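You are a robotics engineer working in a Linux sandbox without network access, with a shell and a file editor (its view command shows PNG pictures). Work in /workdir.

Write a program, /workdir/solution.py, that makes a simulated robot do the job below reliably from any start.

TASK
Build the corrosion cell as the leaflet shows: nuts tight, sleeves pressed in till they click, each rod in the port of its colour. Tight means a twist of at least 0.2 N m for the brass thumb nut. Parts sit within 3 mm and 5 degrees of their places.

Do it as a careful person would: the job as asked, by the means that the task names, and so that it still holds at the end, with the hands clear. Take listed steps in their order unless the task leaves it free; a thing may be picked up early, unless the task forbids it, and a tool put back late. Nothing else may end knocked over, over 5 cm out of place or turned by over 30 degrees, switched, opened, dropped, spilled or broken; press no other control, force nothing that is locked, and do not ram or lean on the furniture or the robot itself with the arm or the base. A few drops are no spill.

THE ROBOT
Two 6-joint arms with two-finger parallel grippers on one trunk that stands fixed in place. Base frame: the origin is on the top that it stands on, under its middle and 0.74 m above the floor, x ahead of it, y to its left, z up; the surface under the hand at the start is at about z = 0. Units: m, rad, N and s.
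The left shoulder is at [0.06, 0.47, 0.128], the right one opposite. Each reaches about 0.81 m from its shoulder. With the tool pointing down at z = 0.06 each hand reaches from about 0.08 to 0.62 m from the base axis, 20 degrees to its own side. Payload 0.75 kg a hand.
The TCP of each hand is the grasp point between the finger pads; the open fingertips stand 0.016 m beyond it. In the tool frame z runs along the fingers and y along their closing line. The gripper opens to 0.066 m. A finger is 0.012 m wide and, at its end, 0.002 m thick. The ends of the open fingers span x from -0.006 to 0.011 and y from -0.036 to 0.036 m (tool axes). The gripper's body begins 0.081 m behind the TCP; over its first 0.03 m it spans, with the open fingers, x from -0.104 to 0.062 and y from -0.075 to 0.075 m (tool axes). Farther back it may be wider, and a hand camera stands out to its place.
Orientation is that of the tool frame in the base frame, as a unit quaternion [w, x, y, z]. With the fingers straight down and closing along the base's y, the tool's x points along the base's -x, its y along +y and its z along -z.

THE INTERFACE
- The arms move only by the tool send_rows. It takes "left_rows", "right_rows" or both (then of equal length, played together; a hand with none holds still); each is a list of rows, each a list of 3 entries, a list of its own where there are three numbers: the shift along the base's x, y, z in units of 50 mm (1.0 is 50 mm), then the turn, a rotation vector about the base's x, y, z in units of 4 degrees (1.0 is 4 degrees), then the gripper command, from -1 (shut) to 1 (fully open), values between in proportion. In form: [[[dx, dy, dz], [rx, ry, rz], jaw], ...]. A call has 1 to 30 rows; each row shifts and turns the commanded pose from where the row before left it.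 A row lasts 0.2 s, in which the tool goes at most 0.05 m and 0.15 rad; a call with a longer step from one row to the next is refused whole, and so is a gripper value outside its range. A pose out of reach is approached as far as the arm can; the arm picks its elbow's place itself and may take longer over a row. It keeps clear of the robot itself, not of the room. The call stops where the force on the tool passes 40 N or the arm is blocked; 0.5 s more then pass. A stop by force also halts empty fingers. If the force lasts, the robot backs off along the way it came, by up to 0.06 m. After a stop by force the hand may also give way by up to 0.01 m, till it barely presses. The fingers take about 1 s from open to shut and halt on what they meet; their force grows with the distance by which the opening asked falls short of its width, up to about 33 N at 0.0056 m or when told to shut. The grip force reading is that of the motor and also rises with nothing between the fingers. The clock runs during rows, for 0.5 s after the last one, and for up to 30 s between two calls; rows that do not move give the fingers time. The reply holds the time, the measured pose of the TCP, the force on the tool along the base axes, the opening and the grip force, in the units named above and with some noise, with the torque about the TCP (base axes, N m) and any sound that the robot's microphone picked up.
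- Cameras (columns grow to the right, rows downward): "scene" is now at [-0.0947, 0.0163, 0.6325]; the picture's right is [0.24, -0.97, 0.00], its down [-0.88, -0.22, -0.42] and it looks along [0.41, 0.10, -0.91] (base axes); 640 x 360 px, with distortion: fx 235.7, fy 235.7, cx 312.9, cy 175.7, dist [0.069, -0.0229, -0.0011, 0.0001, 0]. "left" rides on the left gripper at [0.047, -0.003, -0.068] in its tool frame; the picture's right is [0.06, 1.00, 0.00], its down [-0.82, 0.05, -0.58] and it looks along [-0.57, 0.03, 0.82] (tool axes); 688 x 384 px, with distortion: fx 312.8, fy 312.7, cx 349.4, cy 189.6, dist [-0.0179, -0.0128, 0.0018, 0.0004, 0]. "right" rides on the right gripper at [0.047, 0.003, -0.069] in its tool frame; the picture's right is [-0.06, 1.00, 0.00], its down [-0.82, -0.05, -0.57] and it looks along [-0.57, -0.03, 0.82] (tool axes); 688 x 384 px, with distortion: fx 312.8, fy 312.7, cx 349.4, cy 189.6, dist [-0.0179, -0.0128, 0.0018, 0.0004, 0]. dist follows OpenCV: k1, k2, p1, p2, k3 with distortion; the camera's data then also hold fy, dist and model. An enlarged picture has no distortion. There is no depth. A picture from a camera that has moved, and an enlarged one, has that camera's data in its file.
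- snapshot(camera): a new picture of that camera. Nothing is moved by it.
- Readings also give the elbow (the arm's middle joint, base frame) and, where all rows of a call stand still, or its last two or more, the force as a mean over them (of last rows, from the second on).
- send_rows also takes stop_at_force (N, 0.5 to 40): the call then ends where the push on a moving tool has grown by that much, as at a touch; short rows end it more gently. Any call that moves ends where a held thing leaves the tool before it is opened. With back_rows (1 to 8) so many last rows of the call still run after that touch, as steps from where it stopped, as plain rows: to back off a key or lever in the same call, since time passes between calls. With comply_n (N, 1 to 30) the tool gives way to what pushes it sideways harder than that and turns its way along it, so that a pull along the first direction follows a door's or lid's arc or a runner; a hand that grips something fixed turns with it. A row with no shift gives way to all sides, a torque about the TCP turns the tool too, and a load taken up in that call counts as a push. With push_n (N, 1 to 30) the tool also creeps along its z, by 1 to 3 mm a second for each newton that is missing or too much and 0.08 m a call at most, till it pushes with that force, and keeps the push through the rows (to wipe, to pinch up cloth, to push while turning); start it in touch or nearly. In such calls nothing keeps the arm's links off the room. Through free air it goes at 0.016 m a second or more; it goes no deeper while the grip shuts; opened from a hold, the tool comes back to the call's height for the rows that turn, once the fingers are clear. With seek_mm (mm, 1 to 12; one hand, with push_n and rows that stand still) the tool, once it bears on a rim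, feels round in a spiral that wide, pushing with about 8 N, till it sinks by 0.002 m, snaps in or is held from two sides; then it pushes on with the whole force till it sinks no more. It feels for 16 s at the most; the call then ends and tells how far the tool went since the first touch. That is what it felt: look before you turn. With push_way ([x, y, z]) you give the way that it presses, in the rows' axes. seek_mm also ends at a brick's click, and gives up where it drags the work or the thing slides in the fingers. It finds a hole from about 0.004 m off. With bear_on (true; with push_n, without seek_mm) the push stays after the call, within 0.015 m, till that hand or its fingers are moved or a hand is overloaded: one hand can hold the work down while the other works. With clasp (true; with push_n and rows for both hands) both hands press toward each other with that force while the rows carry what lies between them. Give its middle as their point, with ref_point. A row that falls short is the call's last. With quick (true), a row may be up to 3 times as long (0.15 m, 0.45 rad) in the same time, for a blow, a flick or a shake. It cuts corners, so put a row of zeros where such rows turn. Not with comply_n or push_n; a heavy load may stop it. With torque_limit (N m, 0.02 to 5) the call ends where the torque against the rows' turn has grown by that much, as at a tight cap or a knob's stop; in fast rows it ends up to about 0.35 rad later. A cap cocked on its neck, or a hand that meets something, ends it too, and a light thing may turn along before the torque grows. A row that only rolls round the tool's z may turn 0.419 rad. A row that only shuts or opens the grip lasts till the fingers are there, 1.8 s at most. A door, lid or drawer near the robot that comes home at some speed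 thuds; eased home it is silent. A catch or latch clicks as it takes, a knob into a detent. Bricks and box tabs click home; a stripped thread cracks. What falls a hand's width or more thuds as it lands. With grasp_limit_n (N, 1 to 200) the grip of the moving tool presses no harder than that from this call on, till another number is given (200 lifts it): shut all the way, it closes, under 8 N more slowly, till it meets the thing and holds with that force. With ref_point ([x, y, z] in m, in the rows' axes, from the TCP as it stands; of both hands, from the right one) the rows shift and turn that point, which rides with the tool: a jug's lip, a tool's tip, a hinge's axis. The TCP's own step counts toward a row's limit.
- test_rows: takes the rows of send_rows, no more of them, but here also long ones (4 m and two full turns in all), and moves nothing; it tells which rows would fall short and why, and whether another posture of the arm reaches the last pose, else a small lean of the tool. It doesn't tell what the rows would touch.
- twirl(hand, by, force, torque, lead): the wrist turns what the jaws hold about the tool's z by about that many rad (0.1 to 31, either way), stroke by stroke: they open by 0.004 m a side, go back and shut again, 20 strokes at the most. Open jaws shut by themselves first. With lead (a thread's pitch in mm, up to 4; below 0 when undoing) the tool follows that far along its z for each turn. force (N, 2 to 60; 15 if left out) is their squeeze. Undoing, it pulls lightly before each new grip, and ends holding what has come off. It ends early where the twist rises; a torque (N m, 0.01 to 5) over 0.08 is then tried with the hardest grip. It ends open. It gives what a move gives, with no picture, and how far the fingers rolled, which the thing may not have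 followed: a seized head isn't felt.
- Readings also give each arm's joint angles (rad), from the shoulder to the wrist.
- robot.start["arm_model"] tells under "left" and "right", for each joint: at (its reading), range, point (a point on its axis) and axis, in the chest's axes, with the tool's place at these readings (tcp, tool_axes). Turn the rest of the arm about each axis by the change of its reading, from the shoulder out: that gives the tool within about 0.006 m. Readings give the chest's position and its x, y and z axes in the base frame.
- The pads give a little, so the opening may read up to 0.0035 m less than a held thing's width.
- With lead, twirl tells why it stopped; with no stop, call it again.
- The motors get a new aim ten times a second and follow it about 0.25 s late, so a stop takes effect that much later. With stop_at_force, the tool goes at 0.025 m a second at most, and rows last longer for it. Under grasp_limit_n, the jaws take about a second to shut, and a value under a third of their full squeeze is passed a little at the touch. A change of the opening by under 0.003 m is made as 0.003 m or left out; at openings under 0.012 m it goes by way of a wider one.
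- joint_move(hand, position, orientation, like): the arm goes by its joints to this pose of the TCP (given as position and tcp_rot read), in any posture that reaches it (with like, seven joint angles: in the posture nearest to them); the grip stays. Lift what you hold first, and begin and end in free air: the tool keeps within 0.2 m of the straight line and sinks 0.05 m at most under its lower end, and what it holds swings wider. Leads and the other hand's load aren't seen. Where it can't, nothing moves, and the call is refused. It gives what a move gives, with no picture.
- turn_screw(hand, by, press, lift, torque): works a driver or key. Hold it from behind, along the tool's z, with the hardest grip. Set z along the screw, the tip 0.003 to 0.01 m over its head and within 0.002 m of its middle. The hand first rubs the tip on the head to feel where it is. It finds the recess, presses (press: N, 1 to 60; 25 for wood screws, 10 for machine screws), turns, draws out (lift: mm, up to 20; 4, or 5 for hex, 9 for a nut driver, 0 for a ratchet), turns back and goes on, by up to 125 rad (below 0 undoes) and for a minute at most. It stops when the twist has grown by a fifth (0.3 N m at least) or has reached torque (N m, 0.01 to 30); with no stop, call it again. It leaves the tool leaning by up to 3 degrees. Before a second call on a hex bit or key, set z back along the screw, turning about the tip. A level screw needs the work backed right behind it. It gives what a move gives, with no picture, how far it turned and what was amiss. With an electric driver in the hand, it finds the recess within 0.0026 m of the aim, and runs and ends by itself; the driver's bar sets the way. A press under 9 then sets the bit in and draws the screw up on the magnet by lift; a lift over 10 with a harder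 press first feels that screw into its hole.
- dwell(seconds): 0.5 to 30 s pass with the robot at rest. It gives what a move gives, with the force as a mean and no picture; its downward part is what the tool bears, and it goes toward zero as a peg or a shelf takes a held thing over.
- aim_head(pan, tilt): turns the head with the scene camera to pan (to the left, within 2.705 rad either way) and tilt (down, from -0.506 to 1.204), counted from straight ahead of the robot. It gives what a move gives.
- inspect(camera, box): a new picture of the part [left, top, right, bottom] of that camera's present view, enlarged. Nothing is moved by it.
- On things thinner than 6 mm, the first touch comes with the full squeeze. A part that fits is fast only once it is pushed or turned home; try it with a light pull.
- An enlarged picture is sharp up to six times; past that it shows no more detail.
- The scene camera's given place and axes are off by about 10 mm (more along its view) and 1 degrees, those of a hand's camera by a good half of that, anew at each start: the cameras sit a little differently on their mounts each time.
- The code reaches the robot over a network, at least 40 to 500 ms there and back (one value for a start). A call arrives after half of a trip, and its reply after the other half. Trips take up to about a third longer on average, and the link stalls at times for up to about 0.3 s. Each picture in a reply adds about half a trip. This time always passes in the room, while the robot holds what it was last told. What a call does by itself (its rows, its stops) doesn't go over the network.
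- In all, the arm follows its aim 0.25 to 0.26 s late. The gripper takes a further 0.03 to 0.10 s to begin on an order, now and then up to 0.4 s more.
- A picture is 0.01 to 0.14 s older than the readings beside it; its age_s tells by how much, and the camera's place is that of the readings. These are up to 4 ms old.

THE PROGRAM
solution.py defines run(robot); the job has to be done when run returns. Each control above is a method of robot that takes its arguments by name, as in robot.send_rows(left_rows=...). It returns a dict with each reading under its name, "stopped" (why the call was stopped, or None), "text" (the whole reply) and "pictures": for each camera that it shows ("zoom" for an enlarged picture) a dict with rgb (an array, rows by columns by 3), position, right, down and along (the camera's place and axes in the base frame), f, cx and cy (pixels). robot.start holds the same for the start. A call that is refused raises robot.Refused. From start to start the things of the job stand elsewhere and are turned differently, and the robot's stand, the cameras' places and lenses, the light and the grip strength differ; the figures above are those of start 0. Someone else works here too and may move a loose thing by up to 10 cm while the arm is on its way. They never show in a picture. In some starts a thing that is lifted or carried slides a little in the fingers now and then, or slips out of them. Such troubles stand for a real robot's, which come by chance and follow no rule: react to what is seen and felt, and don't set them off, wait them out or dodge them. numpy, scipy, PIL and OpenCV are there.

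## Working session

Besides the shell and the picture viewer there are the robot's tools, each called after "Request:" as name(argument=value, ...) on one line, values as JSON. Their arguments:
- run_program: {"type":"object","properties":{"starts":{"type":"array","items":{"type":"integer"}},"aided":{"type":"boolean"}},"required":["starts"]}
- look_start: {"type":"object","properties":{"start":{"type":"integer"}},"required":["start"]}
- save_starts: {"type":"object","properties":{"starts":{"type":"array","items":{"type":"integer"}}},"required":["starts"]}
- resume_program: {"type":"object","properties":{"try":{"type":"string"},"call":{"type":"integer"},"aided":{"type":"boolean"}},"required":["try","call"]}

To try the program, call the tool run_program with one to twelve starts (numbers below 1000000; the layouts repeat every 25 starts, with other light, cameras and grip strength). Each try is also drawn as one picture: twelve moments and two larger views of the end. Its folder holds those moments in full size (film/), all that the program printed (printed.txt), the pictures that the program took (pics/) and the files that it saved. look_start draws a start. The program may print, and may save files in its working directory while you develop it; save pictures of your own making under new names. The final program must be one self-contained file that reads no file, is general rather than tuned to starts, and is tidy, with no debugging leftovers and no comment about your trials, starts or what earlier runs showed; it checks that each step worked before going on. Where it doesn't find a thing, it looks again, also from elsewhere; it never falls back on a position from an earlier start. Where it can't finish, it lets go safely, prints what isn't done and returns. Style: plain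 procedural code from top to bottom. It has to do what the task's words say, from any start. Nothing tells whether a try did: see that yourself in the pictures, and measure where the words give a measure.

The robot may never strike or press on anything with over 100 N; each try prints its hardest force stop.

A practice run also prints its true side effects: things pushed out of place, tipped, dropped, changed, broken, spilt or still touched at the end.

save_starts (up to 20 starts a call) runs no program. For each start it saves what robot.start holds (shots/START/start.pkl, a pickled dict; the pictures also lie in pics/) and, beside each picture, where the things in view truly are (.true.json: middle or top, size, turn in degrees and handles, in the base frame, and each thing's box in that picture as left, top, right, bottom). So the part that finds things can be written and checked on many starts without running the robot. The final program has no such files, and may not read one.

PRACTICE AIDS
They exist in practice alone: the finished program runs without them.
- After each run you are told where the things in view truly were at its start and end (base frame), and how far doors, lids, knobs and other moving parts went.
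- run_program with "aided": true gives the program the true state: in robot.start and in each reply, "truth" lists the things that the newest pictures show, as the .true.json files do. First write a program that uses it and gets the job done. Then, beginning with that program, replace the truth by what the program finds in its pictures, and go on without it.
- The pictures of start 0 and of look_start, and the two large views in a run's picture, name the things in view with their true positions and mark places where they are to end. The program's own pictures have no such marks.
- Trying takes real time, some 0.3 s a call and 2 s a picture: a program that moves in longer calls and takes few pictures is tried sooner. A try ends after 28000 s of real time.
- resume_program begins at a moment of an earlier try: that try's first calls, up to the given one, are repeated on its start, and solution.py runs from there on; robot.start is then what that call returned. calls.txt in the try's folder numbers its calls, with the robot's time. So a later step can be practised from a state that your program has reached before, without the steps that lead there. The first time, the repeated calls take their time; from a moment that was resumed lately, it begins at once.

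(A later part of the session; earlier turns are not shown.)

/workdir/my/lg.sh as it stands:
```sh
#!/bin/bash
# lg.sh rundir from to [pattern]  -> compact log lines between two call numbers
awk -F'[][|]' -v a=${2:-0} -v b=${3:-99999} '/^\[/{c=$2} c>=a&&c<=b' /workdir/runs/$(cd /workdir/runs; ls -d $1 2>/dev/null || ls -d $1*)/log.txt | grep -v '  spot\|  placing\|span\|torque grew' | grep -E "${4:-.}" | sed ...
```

```bash
cd /workdir && cat src/h_survey.py; W=260 my/lg.sh 055_start228 0 80 '.' | head -70
```

```text
# ---------------------------------------------------------------- looking round

# Heading and pitch of the views from which an arm is calibrated.
CALIBRATION_VIEWS = [(0, 0), (1.7, 0.1), (0, 0.4), (-1.7, -0.15), (-2.6, -0.3)]


def nearest_arm(job, point):
    return min(job["arms"], key=lambda arm: reach_of(arm, pose(point)))


def scene_view(job):
    """The whole bench as the scene camera sees it, with the arms out of the way."""
    robot = job["robot"]
    for arm in job["arms"]:
        park(arm)
    picture = robot.snapshot(camera="scene")["pictures"]["scene"]
    whole = make_view(picture, given_pose(picture) @ job["eye"])
    xs, ys = np.linspace(*BENCH[:2], 4), np.linspace(*BENCH[2:], 4)
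    boxes = [zoom_box(whole, [(x, y, 0) for x in xs[i:i + 2] for y in ys[j:j + 2]], 107) for i, j in np.ndindex(3, 3)]
    view = mosaic([robot.inspect(camera="scene", box=box)["pictures"]["zoom"] for box in boxes], whole["camera"],
                  job["tint"])
    note('scene view',dbg(view,'scene'))
    return view


def lookouts(job):
    """From where to search the bench by hand (arm, point, heading, pitch): under the lid and behind the rack first."""
    rack, stand = the(job["things"], "rack")["pose"], the(job["things"], "stand")["pose"]
    points = [] if rack is None else [apply(rack, (0.09, y, 0)) for y in (0.06, -0.12)]
    points += [] if stand is None else [stand[:3, 3] * (1, 1, 0) + d for d in ((0.11, 0, 0), (0.05, -0.12, 0))]
    points += [np.array([x, y, 0]) for y in (-0.45, -0.18, 0.15, 0.42) for x in (0.18, 0.36, 0.54)]
    sides = () if stand is None or loose(job["things"], "lid") else (-1.1, 1.1)
    return ([(arm, stand[:3, 3], heading, 0.3) for arm in job["arms"] for heading in sides]
            + [(nearest_arm(job, point), point, 0.0, 0.0) for point in points])


def search_from(job, lost, arm, point, heading, pitch):
    """Looks at a point of the bench with a hand's camera, and more closely at all that may be a lost small part.

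    Returns the leads to small parts: the evidence, the name and the pose.
    """
    things, leads = job["things"], []
    try:
        place = viewpoint(arm, point, 0.28, heading, pitch, 0.04)
    except Trouble:
        return leads
    arm["opening"] = FULL_OPENING
    travel(arm, place)
    view = look(arm)
    note('search view',point*1e3,dbg(view,'search'))
    take_stock(things, view, whole=False)
    for part in lost:
        if "rod" in part["kind"] and part["pose"] is not None:
            part["pose"] = measure(arm, part, 0.012)
    for name, part in {part["name"]: part for part in lost if part["kind"] in SMALL and part["pose"] is None}.items():
        near = [p for p in stray_places(view, part, things) if length(p - view["camera"][:3, 3]) < 0.4]
        leads += [(weight, name, T) for weight, T in (see_lie(arm, part, p) for p in near) if T is not None]
    return leads


def follow_leads(things, lost, leads, least):
    """Gives lost parts the poses of the best leads that have at least this much evidence."""
    for weight, name, T in sorted(leads, key=lambda lead: -lead[0]):
        part = next((part for part in lost if part["name"] == name and part["pose"] is None), None)
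        if part is not None and weight >= least and not is_taken(things, part, T):
            part["pose"] = T


def find(job, wanted):
    """Looks for those of the wanted things that are lost: with the scene camera, then from place to place by hand."""
    things, hints, leads = job["things"], [], []
    wanted = [thing for thing in wanted if thing["seat"] is None or thing is cell_mark(things)]
    still_lost = lambda: [thing for thing in wanted if thing["pose"] is None]
    lost = still_lost()
    if not lost:
        return
    view = scene_view(job)
    take_stock(things, view)
    for part in lost:
        if part["kind"] in SMALL and part["pose"] is not None:
            hints.append(head_of(part["kind"], part["pose"]))
            part["pose"] = None
    for part in lost:
        for place in stray_places(view, part, things)[:6] if part["kind"] in SMALL else ():
            hints += [place] if all(length(place - hint) > 0.05 for hint in hints) else []
    note('searching',[t['name'] for t in lost],np.array(hints).reshape(-1,3)[:,:2].round(2).tolist())
    for lookout in [(nearest_arm(job, hint), hint, 0.0, 0.0) for hint in hints] + lookouts(job):
        if still_lost():
            leads += search_from(job, still_lost(), *lookout)
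            follow_leads(things, lost, leads, CLEAR_EVIDENCE)
    follow_leads(things, lost, leads, 0)
    if still_lost():
        raise Trouble("not to be found: " + ", ".join(thing["name"] for thing in still_lost()))


def sight(arm, part, heading, pitch):
    """Looks at a large part from one more side, and calibrates the arm by all that it has seen."""
    kind, model = part["kind"], MODELS[part["kind"]]
    middle = apply(part["pose"], (0, 0, 0.6 * model["middle"]))
    travel(arm, viewpoint(arm, middle, 0.24 if kind == "lid" else 0.29, heading, pitch, 0.025))
    if not arm["sightings"] and not calibrate_fingers(arm):
        raise Trouble("the %s camera does not see its fingers" % arm["side"])
    T, share, _ = fit_part(look(arm), kind, part["pose"], 0.09, 0.04)
    if share > 0.4:
        view = look(arm, extent(kind, T, 0.008))
        T, share, covariance = fit_model([view], model, T, [0.01, 0.01, 0.008, 0.05, 0.05, 0.08], 0.003)
        note('sight',arm['side'],dbg(view,'cal_'+kind,(kind,T),T=T),fmt(T),'%.2f'%share,'was',fmt(part['pose']),tru(kind,T))
    if share < 0.6:
        set_pose(arm["things"], part, None)
        raise Trouble("the %s is not where it was" % kind)
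    set_pose(arm["things"], part, add_sighting(arm, view, T, covariance, kind))


def calibrate(job, arm):
    """Calibrates an arm on the stand, and on the lid if it is the nearer. The second arm takes the first's frame."""
    things = job["things"]
    stand, lid = the(things, "stand"), the(things, "lid")
    find(job, [thing for thing in things if thing["kind"] not in ("nut", "sleeve")])
    marks = [stand, lid] if nearest_arm(job, lid["pose"][:3, 3]) is arm else [stand]
    marks.sort(key=lambda part: reach_of(arm, part["pose"]) + 0.1 * (part is lid))
    known = stand["pose"] if arm["other"]["sightings"] else None
    arm["sightings"] = []
    for part, views in zip(marks, (CALIBRATION_VIEWS, CALIBRATION_VIEWS[:2])):
        for heading, pitch in views:
            sight(arm, part, heading, pitch)
    if known is not None:
        arm["base"] = known @ inverse(stand["pose"]) @ arm["base"]
    places = calibrate_arm(arm)
    misses = [length((camera_at(arm, s["q"]) @ s["seen"] - places[s["mark"]])[:3, 3]) for s in arm["sightings"]]
    note('calibrated',arm['side'],np.array(misses)*1e3,'offsets',arm['offsets']*1e3,'base',fmt(arm['base']))
    if max(misses) > 0.003 or apart(arm["base"], np.eye(4)) > 0.07:
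        for other in job["arms"]:
            other["sightings"], other["base"] = [], np.eye(4)
        raise Trouble("the %s arm's views do not agree" % arm["side"])
    for kind, T in places.items():
        set_pose(things, the(things, kind), T)


def range_scene_camera(job):
    """Finds how far the scene camera is off along its view, by the size of the large round parts, and takes stock."""
    job["eye"] = np.eye(4)
    view = scene_view(job)

    def score(eye):
        moved, total = dict(view, camera=view["camera"] @ eye), 0.0
        for kind in ("stand", "gasket", "lid"):
            plain = dict(MODELS[kind], rims=MODELS[kind]["rims"][:2], flanks=[])
            fits = [search_model(moved, plain, upright(*place), 0.02, [0.004] * 3 + [0.025, 0.025, 0])[0]
                    for place in spots(moved, kind, 2, 0.0)]
            total += max([share - abs(T[2, 3]) / 0.05 for T, share, _ in fits], default=0.0)
        return total

    job["eye"] = max((pose((0, 0, 0.015 * k)) for k in sorted(range(-4, 5), key=abs)), key=score)
    note('range',job['eye'][2,3])
    take_stock(job["things"], dict(view, camera=view["camera"] @ job["eye"]))


def calibrate_scene_camera(job):
    """Sets the scene camera right by the stand and the lid, and finds everything else again."""
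    things, view = job["things"], scene_view(job)
    points, pixels = [], []
    for kind in KEYED:
        T, share, _ = fit_part(view, kind, the(things, kind)["pose"], 0.09, 0.04)
        if share < 0.6:
            set_pose(things, the(things, kind), None)
            raise Trouble("the %s is not where it was" % kind)
        edge = outline(MODELS[kind], T, view)[0][::20]
        points.append(apply(the(things, kind)["pose"], edge))
        pixels.append(project(view, apply(T, edge)))

    def misfit(x):
        error = project(dict(view, camera=nudged(view["camera"], x)), np.vstack(points)) - np.vstack(pixels)
        return np.r_[x / 0.015, error.ravel() / 1.5]

    x = robust_fit(misfit, robust_fit(misfit, np.zeros(6), 6), 6)
    note('eye',x*1e3,'misfit %.2f'%(1.5*abs(misfit(x)[6:]).max()))
    if abs(misfit(x)[6:]).max() > 3:
        the(things, "lid")["pose"] = None
        raise Trouble("the scene camera and the hands' cameras do not agree")
    job["eye"] = nudged(job["eye"], x)
    for thing in things:
        thing["doubt"], thing["pose"] = 0.0, thing["pose"] if thing["kind"] in KEYED else None
    take_stock(things, dict(view, camera=nudged(view["camera"], x)))
    note('stock',*['\n   %s %s %s'%(t['name'],t['pose'] is not None and fmt(t['pose']),t['pose'] is not None and tru(t['kind'],t['pose'])) for t in things])


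def calibrate_all(job):
    """Calibrates both arms and the scene camera."""
    for arm in job["arms"]:
        arm["sightings"], arm["base"] = [], np.eye(4)
    range_scene_camera(job)
    for arm in job["arms"]:
        calibrate(job, arm)
    calibrate_scene_camera(job)
0 STEP clear_the_view [] 
9 STEP calibrate_all [] 
19 scene view #1
19 range 0.015
19 rods [0.88 0.89 0.89 0.87 0.9 0.85]
24 fingers right 0.93 [np.float64(20.139999999999997), np.float64(65.34)] [-5.2 2.63 12.73 -0.17 4.32 -6.61]
26 sight right #2 (222.1 15.2 -4.7 | -3.7 0.7 174.2) 0.93 
29 sight right #3 (188.4 15.5 3.7 | 0.3 0.2 175.1) 0.95 
32 sight right #4 (193.3 21.8 0.2 | 0.6 -0.3 173.4) 0.86 
35 sight right #5 (189.2 18.8 2.4 | 0.1 0.1 174.9) 0.94 
38 sight right #6 (193.0 19.8 2.3 | -0.1 -0.2 174.9) 0.97 
38 calibrated right [3.77 0.18 2.18 1.64 2.04] offsets [ 0. 0.05 4.56 67.18 -5.05 4.78] base (0.0 0 0.0 | 0 0.0 0.0)
38 TROUBLE the right arm's views do not agree File "solution.py", line 1927, in calibrate
40 STEP calibrate_all [] 
51 scene view #7
51 range 0.015
56 fingers right 0.95 [np.float64(19.84), np.float64(65.64)] [-5.11 2.62 12.55 -0.63 3.92 -6.97]
58 sight right #8 (193.2 24.7 -6.4 | -0.1 -0.5 174.7) 0.94 
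61 sight right #9 (188.2 16.0 4.0 | 0.3 0.1 175.2) 0.95 
64 sight right #10 (192.5 20.6 -0.3 | 0.5 -0.1 173.8) 0.91 
67 sight right #11 (191.0 18.9 2.6 | -0.1 0 174.8) 0.95 
70 sight right #12 (191.1 16.9 -2.0 | 0.1 0 174.8) 0.97 
70 calibrated right [1.98 2.47 0.26 3.23 2.72] offsets [-0. 1.22 -0.55 65.79 0.82 1.38] base (0.0 0 0.0 | 0 0.0 0.0)
70 TROUBLE the right arm's views do not agree File "solution.py", line 1927, in calibrate
72 STEP calibrate_all [] 
```

```bash
cd /workdir && cat my/lg.sh; grep -E 'sight|calibrated|fingers|TROUBLE' runs/055_start228/log.txt | cut -c1-260; echo; grep -E 'sight|calibrated|fingers|eye' runs/055_start37/log.txt | cut -c1-260 | head -40; echo; for r in runs/0{46,49,55}_start*; do echo $r $(grep -E 'calibrated' $r/log.txt | sed -E 's/.*calibrated (left|right) \[([^]]*)\].*/\1 \2 |/' | tr -s ' ' | tr '\n' ' '); done
```

```text
#!/bin/bash
# lg.sh rundir from to [pattern]  -> compact log lines between two call numbers
awk -F'[][|]' -v a=${2:-0} -v b=${3:-99999} '/^\[/{c=$2} c>=a&&c<=b' /workdir/runs/$(cd /workdir/runs; ls -d $1 2>/dev/null || ls -d $1*)/log.txt | grep -v '  spot\|  placing\|span\|torque grew' | grep -E "${4:-.}" | sed -E 's/ TRUE/ T/g; s/\| tilt/|/g; s/^\[([0-9]+)\|[0-9]+\|[0-9]+\]/\1/; s/ was \([^)]*\)//; s/ +/ /g; s/yaw //g; s/-0\.0 /0 /g; s/ 0\.0 / 0 /g' | cut -c1-${W:-170}
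[24|54|210] fingers right 0.93 [np.float64(20.139999999999997), np.float64(65.34)] [-5.2   2.63 12.73 -0.17  4.32 -6.61]
[26|54|215] sight right #2 (222.1 15.2 -4.7 | tilt -3.7 0.7 yaw 174.2) 0.93 was (202.6 -1.7 0.0 | tilt 0.0 0.0 yaw 173.5) 
[29|60|221] sight right #3 (188.4 15.5 3.7 | tilt 0.3 0.2 yaw 175.1) 0.95 was (191.8 19.6 0.0 | tilt 0.0 0.0 yaw 175.0) 
[32|66|228] sight right #4 (193.3 21.8 0.2 | tilt 0.6 -0.3 yaw 173.4) 0.86 was (194.1 20.2 0.0 | tilt 0.0 0.0 yaw 173.2) 
[35|73|238] sight right #5 (189.2 18.8 2.4 | tilt 0.1 0.1 yaw 174.9) 0.94 was (193.5 20.4 0.0 | tilt 0.0 0.0 yaw 174.8) 
[38|77|246] sight right #6 (193.0 19.8 2.3 | tilt -0.1 -0.2 yaw 174.9) 0.97 was (192.0 20.9 0.0 | tilt 0.0 0.0 yaw 175.0) 
[38|77|246] calibrated right [3.77 0.18 2.18 1.64 2.04] offsets [ 0.    0.05  4.56 67.18 -5.05  4.78] base (0.0 0.0 0.0 | tilt 0.0 0.0 yaw 0.0)
[38|77|246] TROUBLE the right arm's views do not agree File "solution.py", line 1927, in calibrate
[56|113|304] fingers right 0.95 [np.float64(19.84), np.float64(65.64)] [-5.11  2.62 12.55 -0.63  3.92 -6.97]
[58|113|310] sight right #8 (193.2 24.7 -6.4 | tilt -0.1 -0.5 yaw 174.7) 0.94 was (191.9 20.0 0.0 | tilt 0.0 0.0 yaw 174.7) 
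[61|119|319] sight right #9 (188.2 16.0 4.0 | tilt 0.3 0.1 yaw 175.2) 0.95 was (191.7 19.2 0.0 | tilt 0.0 0.0 yaw 175.0) 
[64|125|327] sight right #10 (192.5 20.6 -0.3 | tilt 0.5 -0.1 yaw 173.8) 0.91 was (193.1 19.6 0.0 | tilt 0.0 0.0 yaw 173.7) 
[67|132|335] sight right #11 (191.0 18.9 2.6 | tilt -0.1 0.0 yaw 174.8) 0.95 was (193.3 20.2 0.0 | tilt 0.0 0.0 yaw 174.9) 
[70|136|345] sight right #12 (191.1 16.9 -2.0 | tilt 0.1 0.0 yaw 174.8) 0.97 was (192.0 20.7 0.0 | tilt 0.0 0.0 yaw 174.9) 
[70|136|346] calibrated right [1.98 2.47 0.26 3.23 2.72] offsets [-0.    1.22 -0.55 65.79  0.82  1.38] base (0.0 0.0 0.0 | tilt 0.0 0.0 yaw 0.0)
[70|136|346] TROUBLE the right arm's views do not agree File "solution.py", line 1927, in calibrate
[88|174|455] fingers right 0.95 [np.float64(20.139999999999997), np.float64(65.64)] [-5.25  2.62 12.83 -0.64  3.44 -7.12]
[90|174|458] sight right #14 (193.1 23.6 -5.2 | tilt -0.1 -0.3 yaw 174.9) 0.95 was (191.7 19.6 0.0 | tilt 0.0 0.0 yaw 174.9) 
[93|180|465] sight right #15 (189.5 15.3 3.7 | tilt 0.2 0.2 yaw 175.1) 0.94 was (191.9 19.5 0.0 | tilt 0.0 0.0 yaw 175.0) 
[96|186|471] sight right #16 (193.2 21.1 -0.4 | tilt 0.7 -0.2 yaw 173.3) 0.91 was (193.5 20.0 0.0 | tilt 0.0 0.0 yaw 173.2) 
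[99|193|478] sight right #17 (188.9 18.2 1.2 | tilt 0.1 0.2 yaw 174.8) 0.95 was (194.0 20.2 0.0 | tilt 0.0 0.0 yaw 174.6) 
[102|197|484] sight right #18 (192.6 18.9 2.1 | tilt -0.2 -0.1 yaw 174.9) 0.97 was (192.3 21.0 0.0 | tilt 0.0 0.0 yaw 174.9) 
[102|197|484] calibrated right [4.17 0.63 2.13 0.69 2.1 ] offsets [-0.   -1.62  7.5  66.72 -5.91  4.49] base (0.0 0.0 0.0 | tilt 0.0 0.0 yaw 0.0)
[102|197|484] TROUBLE the right arm's views do not agree File "solution.py", line 1927, in calibrate
[120|234|556] fingers right 0.94 [np.float64(20.139999999999997), np.float64(65.64)] [-5.28  2.66 12.88  0.93  4.46 -5.6 ]
[122|234|561] sight right #20 (192.6 24.2 -5.8 | tilt -0.0 -0.5 yaw 174.8) 0.95 was (191.7 19.7 0.0 | tilt 0.0 0.0 yaw 174.7) 
[125|240|566] sight right #21 (189.1 14.9 4.3 | tilt 0.2 0.2 yaw 175.2) 0.95 was (192.1 19.1 0.0 | tilt 0.0 0.0 yaw 175.1) 
[128|246|575] sight right #22 (193.0 20.9 -0.8 | tilt 0.6 -0.1 yaw 173.5) 0.88 was (193.6 19.8 0.0 | tilt 0.0 0.0 yaw 173.3) 
[131|253|582] sight right #23 (189.8 18.4 1.3 | tilt -0.0 0.2 yaw 174.7) 0.94 was (193.8 20.3 0.0 | tilt 0.0 0.0 yaw 174.7) 
[134|257|588] sight right #24 (191.6 19.2 1.7 | tilt 0.0 0.0 yaw 174.8) 0.96 was (192.3 21.3 0.0 | tilt 0.0 0.0 yaw 174.8) 
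[134|257|588] calibrated right [4.05 1.08 1.77 0.31 2.09] offsets [-0.    1.45  4.82 66.11 -6.5   6.24] base (0.0 0.0 0.0 | tilt 0.0 0.0 yaw 0.0)
[134|257|588] TROUBLE the right arm's views do not agree File "solution.py", line 1927, in calibrate
[152|292|636] fingers right 0.95 [np.float64(19.84), np.float64(65.94000000000001)] [-5.27  2.63 12.87 -0.19  4.02 -6.69]
[154|292|642] sight right #26 (193.5 25.1 -6.9 | tilt -0.1 -0.5 yaw 174.7) 0.95 was (191.8 20.6 0.0 | tilt 0.0 0.0 yaw 174.7) 
[157|299|648] sight right #27 (189.1 15.5 4.5 | tilt 0.1 0.2 yaw 175.2) 0.93 was (191.9 19.2 0.0 | tilt 0.0 0.0 yaw 175.0) 
[160|305|654] sight right #28 (192.4 20.1 -0.7 | tilt 0.5 -0.1 yaw 173.7) 0.90 was (193.1 19.5 0.0 | tilt 0.0 0.0 yaw 173.6) 
[163|312|664] sight right #29 (190.2 17.6 2.9 | tilt -0.2 0.2 yaw 174.8) 0.97 was (193.3 20.0 0.0 | tilt 0.0 0.0 yaw 174.8) 
[166|316|671] sight right #30 (191.1 16.7 -2.1 | tilt 0.2 0.0 yaw 174.8) 0.96 was (191.7 20.9 0.0 | tilt 0.0 0.0 yaw 174.9) 
[166|316|671] calibrated right [2.23 3.04 0.21 3.48 3.22] offsets [-0.    0.97 -0.   65.53  1.29  3.05] base (0.0 0.0 0.0 | tilt 0.0 0.0 yaw 0.0)
[166|316|671] TROUBLE the right arm's views do not agree File "solution.py", line 1927, in calibrate

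[43|89|260] fingers right 0.94 [np.float64(20.240000000000002), np.float64(65.74000000000001)] [  2.15   2.65  10.53 -12.19  10.86   1.82]
[45|89|265] sight right #8 (328.8 -52.6 1.1 | tilt 0.9 -0.2 yaw -2.0) 0.81 was (319.5 -42.0 0.0 | tilt 0.0 0.0 yaw 0.5) 
[48|96|271] sight right #9 (336.1 -54.2 -2.7 | tilt 0.4 0.1 yaw -2.2) 0.85 was (336.3 -53.9 0.0 | tilt 0.0 0.0 yaw -2.2) 
[51|103|278] sight right #10 (335.3 -55.1 -1.8 | tilt 0.6 -0.2 yaw -2.0) 0.86 was (336.1 -53.3 0.0 | tilt 0.0 0.0 yaw -2.1) 
[54|110|288] sight right #11 (331.9 -55.9 0.7 | tilt 0.1 0.5 yaw -1.0) 0.80 was (337.2 -54.7 0.0 | tilt 0.0 0.0 yaw -1.0) 
[57|116|297] sight right #12 (334.9 -52.4 -0.0 | tilt 0.2 0.0 yaw -0.4) 0.91 was (335.1 -52.8 0.0 | tilt 0.0 0.0 yaw -0.4) 
[57|116|297] calibrated right [4.03 0.37 0.16 0.36 0.13] offsets [  0.    -2.49   1.39 -14.37 -11.05 -31.51] base (0.0 0.0 0.0 | tilt 0.0 0.0 yaw 0.0)
[75|156|403] fingers right 0.94 [np.float64(20.240000000000002), np.float64(65.34)] [  2.31   2.65  10.11 -12.01  11.77   1.82]
[77|156|412] sight right #14 (335.8 -51.6 1.1 | tilt -0.1 -0.2 yaw -0.3) 0.84 was (335.4 -52.8 0.0 | tilt 0.0 0.0 yaw -0.3) 
[80|163|419] sight right #15 (336.0 -53.5 -1.6 | tilt 0.4 -0.1 yaw -2.2) 0.88 was (336.3 -53.2 0.0 | tilt 0.0 0.0 yaw -2.1) 
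[83|170|425] sight right #16 (336.4 -53.9 -1.1 | tilt 0.6 -0.4 yaw -2.3) 0.85 was (336.7 -53.0 0.0 | tilt 0.0 0.0 yaw -2.4) 
[86|177|432] sight right #17 (333.0 -55.3 0.4 | tilt 0.1 0.4 yaw -0.9) 0.83 was (337.3 -54.1 0.0 | tilt 0.0 0.0 yaw -0.9) 
[89|182|440] sight right #18 (334.9 -52.2 -0.0 | tilt 0.2 0.0 yaw -0.2) 0.94 was (335.3 -53.0 0.0 | tilt 0.0 0.0 yaw -0.3) 
[89|182|440] calibrated right [2.68 0.57 0.08 0.26 0.27] offsets [  0.    -2.16   3.01 -14.33 -13.05 -33.87] base (0.0 0.0 0.0 | tilt 0.0 0.0 yaw 0.0)
[95|199|450] fingers left 0.95 [np.float64(20.240000000000002), np.float64(65.74000000000001)] [-6.16  0.1  12.16  1.44  2.04 -6.49]
[97|199|453] sight left #19 (322.3 329.9 -3.1 | tilt -1.6 -2.6 yaw 117.2) 1.00 was (299.1 327.3 0.0 | tilt 0.0 0.0 yaw 119.5) 
[100|206|459] sight left #20 (310.9 321.0 0.7 | tilt 0.2 -0.3 yaw 117.9) 0.99 was (312.8 314.1 0.0 | tilt 0.0 0.0 yaw 117.9) 
[103|213|468] sight left #21 (311.5 315.5 0.6 | tilt 0.0 0.0 yaw 118.2) 1.00 was (311.0 316.0 0.0 | tilt 0.0 0.0 yaw 118.2) 
[106|220|477] sight left #22 (309.1 316.0 -0.3 | tilt 0.2 0.1 yaw 117.9) 1.00 was (309.8 316.3 0.0 | tilt 0.0 0.0 yaw 117.8) 
[109|225|486] sight left #23 (309.7 316.6 -0.3 | tilt 0.2 0.0 yaw 117.8) 1.00 was (309.6 316.4 0.0 | tilt 0.0 0.0 yaw 117.8) 
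[112|233|497] sight left #24 (320.9 -57.2 1.8 | tilt 0.2 0.2 yaw -1.2) 0.93 was (335.6 -52.6 0.0 | tilt 0.0 0.0 yaw -0.2) 
[115|238|505] sight left #25 (321.4 -57.5 0.8 | tilt 0.2 0.1 yaw -1.0) 0.93 was (321.8 -57.2 0.0 | tilt 0.0 0.0 yaw -1.1) 
[115|238|506] calibrated left [0.32 0.2  0.25 0.42 0.22 0.21 0.55] offsets [  0.     2.35  -1.96 -50.    -1.37  -1.45] base (13.1 -0.2 0.0 | tilt 0.0 0.0 yaw 0.8)
[126|247|521] eye [ 5.86 -7.7   0.98  8.43  5.63  8.89] misfit 0.55

runs/046_start64 right 0.29 0.32 0.36 0.14 0.09 | left 0.16 0.12 0.21 0.26 0.23 0.06 0.28 |
runs/046_start65 right 0.37 0.11 0.37 0.13 0.2 | left 0.8 0.19 0.16 0.59 0.12 0.48 0.74 |
runs/046_start66 right 0.38 0.11 0.25 0.15 0.16 | left 0.2 0.33 0.36 0.2 0.3 0.48 0.27 |
runs/046_start67 right 0.4 0.32 0.33 0.35 0.15 | left 0.25 0.49 0.51 0.31 0.3 0.27 0.21 |
runs/046_start68 right 0.77 0.22 0.39 0.29 0.29 | left 0.12 0.25 0.4 0.43 0.14 0.58 0.58 |
runs/046_start69 right 0.43 0.25 0.33 0.88 0.27 | left 0.2 0.2 0.15 0.12 0.08 0.13 0.06 |
runs/046_start75 right 0.24 0.01 0.46 0.24 0.17 | left 0.43 0.36 0.19 0.35 0.11 0.27 0.32 |
runs/046_start76 right 0.11 0.18 0.24 0.4 0.35 | left 0.13 0.08 0.21 0.17 0.11 0.1 0.19 |
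runs/046_start77 right 0.13 0.22 0.18 0.21 0.25 | left 0.15 0.2 0.6 0.21 0.08 0.3 0.31 |
runs/046_start78 right 0.04 0.21 0.12 0.23 0.34 | left 0.62 0.53 0.17 0.34 0.77 0.31 0.22 |
runs/046_start79 right 0.35 0.08 0.26 0.23 0.28 | left 0.24 0.14 0.16 0.34 0.17 0.35 0.26 |
runs/046_start80 right 0.91 0.23 0.5 0.21 0.36 | left 0.33 0.28 0.2 0.13 0.27 0.18 0.16 |
runs/049_start81 right 0.25 0.3 0.14 0.55 0.22 | left 0.09 0.07 0.18 0.07 0.31 0.19 0.15 |
runs/049_start82 right 1.05 0.19 1.27 0.35 0.2 | left 0.07 0.11 0.14 0.14 0.25 0.15 0.15 |
runs/049_start83 right 0.32 0.29 0.12 0.31 0.26 | left 0.31 0.31 0.39 0.31 0.09 0.28 0.32 |
runs/049_start84 right 0.24 0.18 0.03 0.08 0.22 | left 0.15 0.13 0.58 0.34 0.21 0.17 0.16 |
runs/049_start85 right 0.22 0.1 0.19 0.12 0.04 | left 0.45 0.21 0.46 0.14 0.19 0.09 0.24 |
runs/049_start86 right 0.11 0.17 0.16 0.24 0.42 | left 0.1 0.2 0.19 0.23 0.23 0.07 0.14 |
runs/049_start87 right 0.14 0.15 0.19 0.1 0.14 | left 0.37 0.26 0.15 0.03 0.25 0.1 0.37 |
runs/049_start88 right 0.31 0.09 0.64 0.39 0.28 | left 0.16 0.18 0.12 0.06 0.07 0.09 0.14 |
runs/049_start89 right 0.37 0.05 0.24 0.3 0.08 | left 0.21 0.1 0.3 0.18 0.18 0.06 0.31 |
runs/049_start90 right 0.34 0.18 0.21 0.26 0.33 | left 0.6 0.22 0.22 0.51 0.06 0.56 0.74 |
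runs/049_start91 right 0.32 0.08 0.11 0.71 0.19 | left 0.11 0.31 0.19 0.19 0.47 0.3 0.15 |
runs/049_start92 right 0.03 0.29 0.27 0.62 0.18 | left 0.31 0.29 0.55 0.34 0.24 0.2 0.32 |
runs/055_start225 right 0.35 0.26 0.22 0.49 0.26 | left 0.3 0.37 0.18 0.26 0.21 0.25 0.31 |
runs/055_start226 right 0.24 0.25 0.35 0.47 0.3 | left 0.08 0.14 0.22 0.09 0.12 0.12 0.2 |
runs/055_start227 right 0.18 0.18 0.22 0.28 0.18 | left 0.15 0.35 0.76 0.26 0.12 0.16 0.36 |
runs/055_start228 right 3.77 0.18 2.18 1.64 2.04 | right 1.98 2.47 0.26 3.23 2.72 | right 4.17 0.63 2.13 0.69 2.1 | right 4.05 1.08 1.77 0.31 2.09 | right 2.23 3.04 0.21 3.48 3.22 |
runs/055_start229 right 0.39 0.04 0.29 0.26 0.38 | left 0.25 0.26 0.28 0.13 0.28 0.18 0.09 |
runs/055_start230 right 0.77 0.34 0.53 0.39 0.05 | left 0.26 0.14 0.24 0.09 0.1 0.27 0.2 |
runs/055_start31 right 0.45 0.4 0.05 0.43 0.32 | left 0.08 0.11 0.12 0.19 0.16 0.14 0.17 |
runs/055_start37 right 4.03 0.37 0.16 0.36 0.13 | right 2.68 0.57 0.08 0.26 0.27 | left 0.32 0.2 0.25 0.42 0.22 0.21 0.55 |
runs/055_start39 right 0.47 0.28 0.34 0.34 0.2 | left 0.37 0.12 0.29 0.17 0.17 1.11 0.2 |
runs/055_start42 right 0.36 0.1 0.16 0.15 0.31 | left 0.27 0.29 0.53 0.24 0.27 0.15 0.35 |
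runs/055_start93 right 0.61 0.25 0.62 0.48 0.19 | left 0.47 0.24 0.41 0.35 0.19 0.47 0.31 |
runs/055_start94 right 0.38 0.29 0.53 0.64 0.12 | left 0.25 0.18 0.08 0.2 0.14 0.08 0.3 |
```

```bash
cd /workdir && cat my/dev.py my/tile.py; python3 my/tile.py my/a.png 3 0.8 runs/055_start228/dbg/00[2-6]_cal_stand.jpg runs/055_start228/dbg/008_cal_stand.jpg
```

```text
import sys,pickle,glob,os
for f in sorted(glob.glob('/workdir/src/[a-z]_*.py')): exec(compile(open(f).read(),f,'exec'))
np.set_printoptions(precision=2,suppress=True,linewidth=200)
def draw(view,items,sc=1,gamma=1.0):
    im=(255*(np.clip(view['rgb'][:,:,::-1],0,255)/255)**gamma).astype(np.uint8); im=cv2.resize(im,None,fx=sc,fy=sc,interpolation=cv2.INTER_CUBIC)
    for k,it in enumerate(items):
        P=apply(it[1],outline(it[0],it[1],view,it[2] if len(it)>2 else (),spacing=6)[0]) if isinstance(it,tuple) else it
        for u in project(view,P):
            if abs(u).max()<3000: cv2.circle(im,tuple(int(v) for v in ((u+0.5)*sc-0.5)*8),6,[(255,0,255),(0,255,255),(255,255,0)][k%3],-1,cv2.LINE_AA,3)
    return im
def sheet(I,cols,name='/workdir/my/a.png',size=None):
    size=size or I[0].shape[1::-1]; I=[cv2.resize(i,size,interpolation=cv2.INTER_AREA) for i in I]
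    while len(I)%cols: I.append(np.zeros_like(I[0]))
    cv2.imwrite(name,np.vstack([np.hstack(I[i:i+cols]) for i in range(0,len(I),cols)]))

def fmt(T): return '(%.1f %.1f %.1f | tilt %.2f %.2f yaw %.2f)'%(*(T[:3,3]*1000),T[0,2]/DEG,T[1,2]/DEG,yaw_of(T)/DEG)
def load_view(f,camera=None):
    d=pickle.load(open(f,'rb')); pic=dict(d['pic'],rgb=cv2.imdecode(d['jpg'],cv2.IMREAD_COLOR))
    v=make_view(pic,d['camera'] if camera is None else camera); v.update({k:x for k,x in d.items() if k not in('jpg','hidden','camera','pic')}); v['raw']=pic
    v['hidden']=None if d['hidden'] is None else cv2.imdecode(d['hidden'],0)
    return v
import json,functools
@functools.cache
def run_tint(run,cam):
    p=json.load(open(run+'/pics/000_%s.json'%cam)); p['rgb']=cv2.imread(run+'/pics/000_%s.png'%cam)[:,:,::-1]; return tint_of(p)
def load_tinted(f):
    """a saved view with the tint of its camera (for runs before 041 it is worked out here)"""
    v=load_view(f); run=os.path.dirname(os.path.dirname(f))
    if 'tint' not in v:
        cam='scene' if 'q' not in v else min(('left','right'),key=lambda s:length((forward(s,v['q'])@CAMERA_MOUNT[s]-v['camera'])[:3,3]))
        v['tint']=run_tint(run,cam)
    if v['tint'] is not None: v['rgb']=make_view(v['raw'],v['camera'],v['tint'])['rgb']
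    return v
import cv2,numpy as np,sys
# usage: tile.py out cols scale files...
out=sys.argv[1]; cols=int(sys.argv[2]); sc=float(sys.argv[3]); fs=sys.argv[4:]
I=[]
for f in fs:
    im=cv2.imread(f); 
    im=cv2.resize(im,(int(640*sc),int(358*sc)),interpolation=cv2.INTER_AREA)
    cv2.putText(im,f.split('/')[-1][:-4],(3,14),0,0.45,(0,255,255),1)
    I.append(im)
while len(I)%cols: I.append(np.zeros_like(I[0]))
cv2.imwrite(out,np.vstack([np.hstack(I[i:i+cols]) for i in range(0,len(I),cols)]))
```

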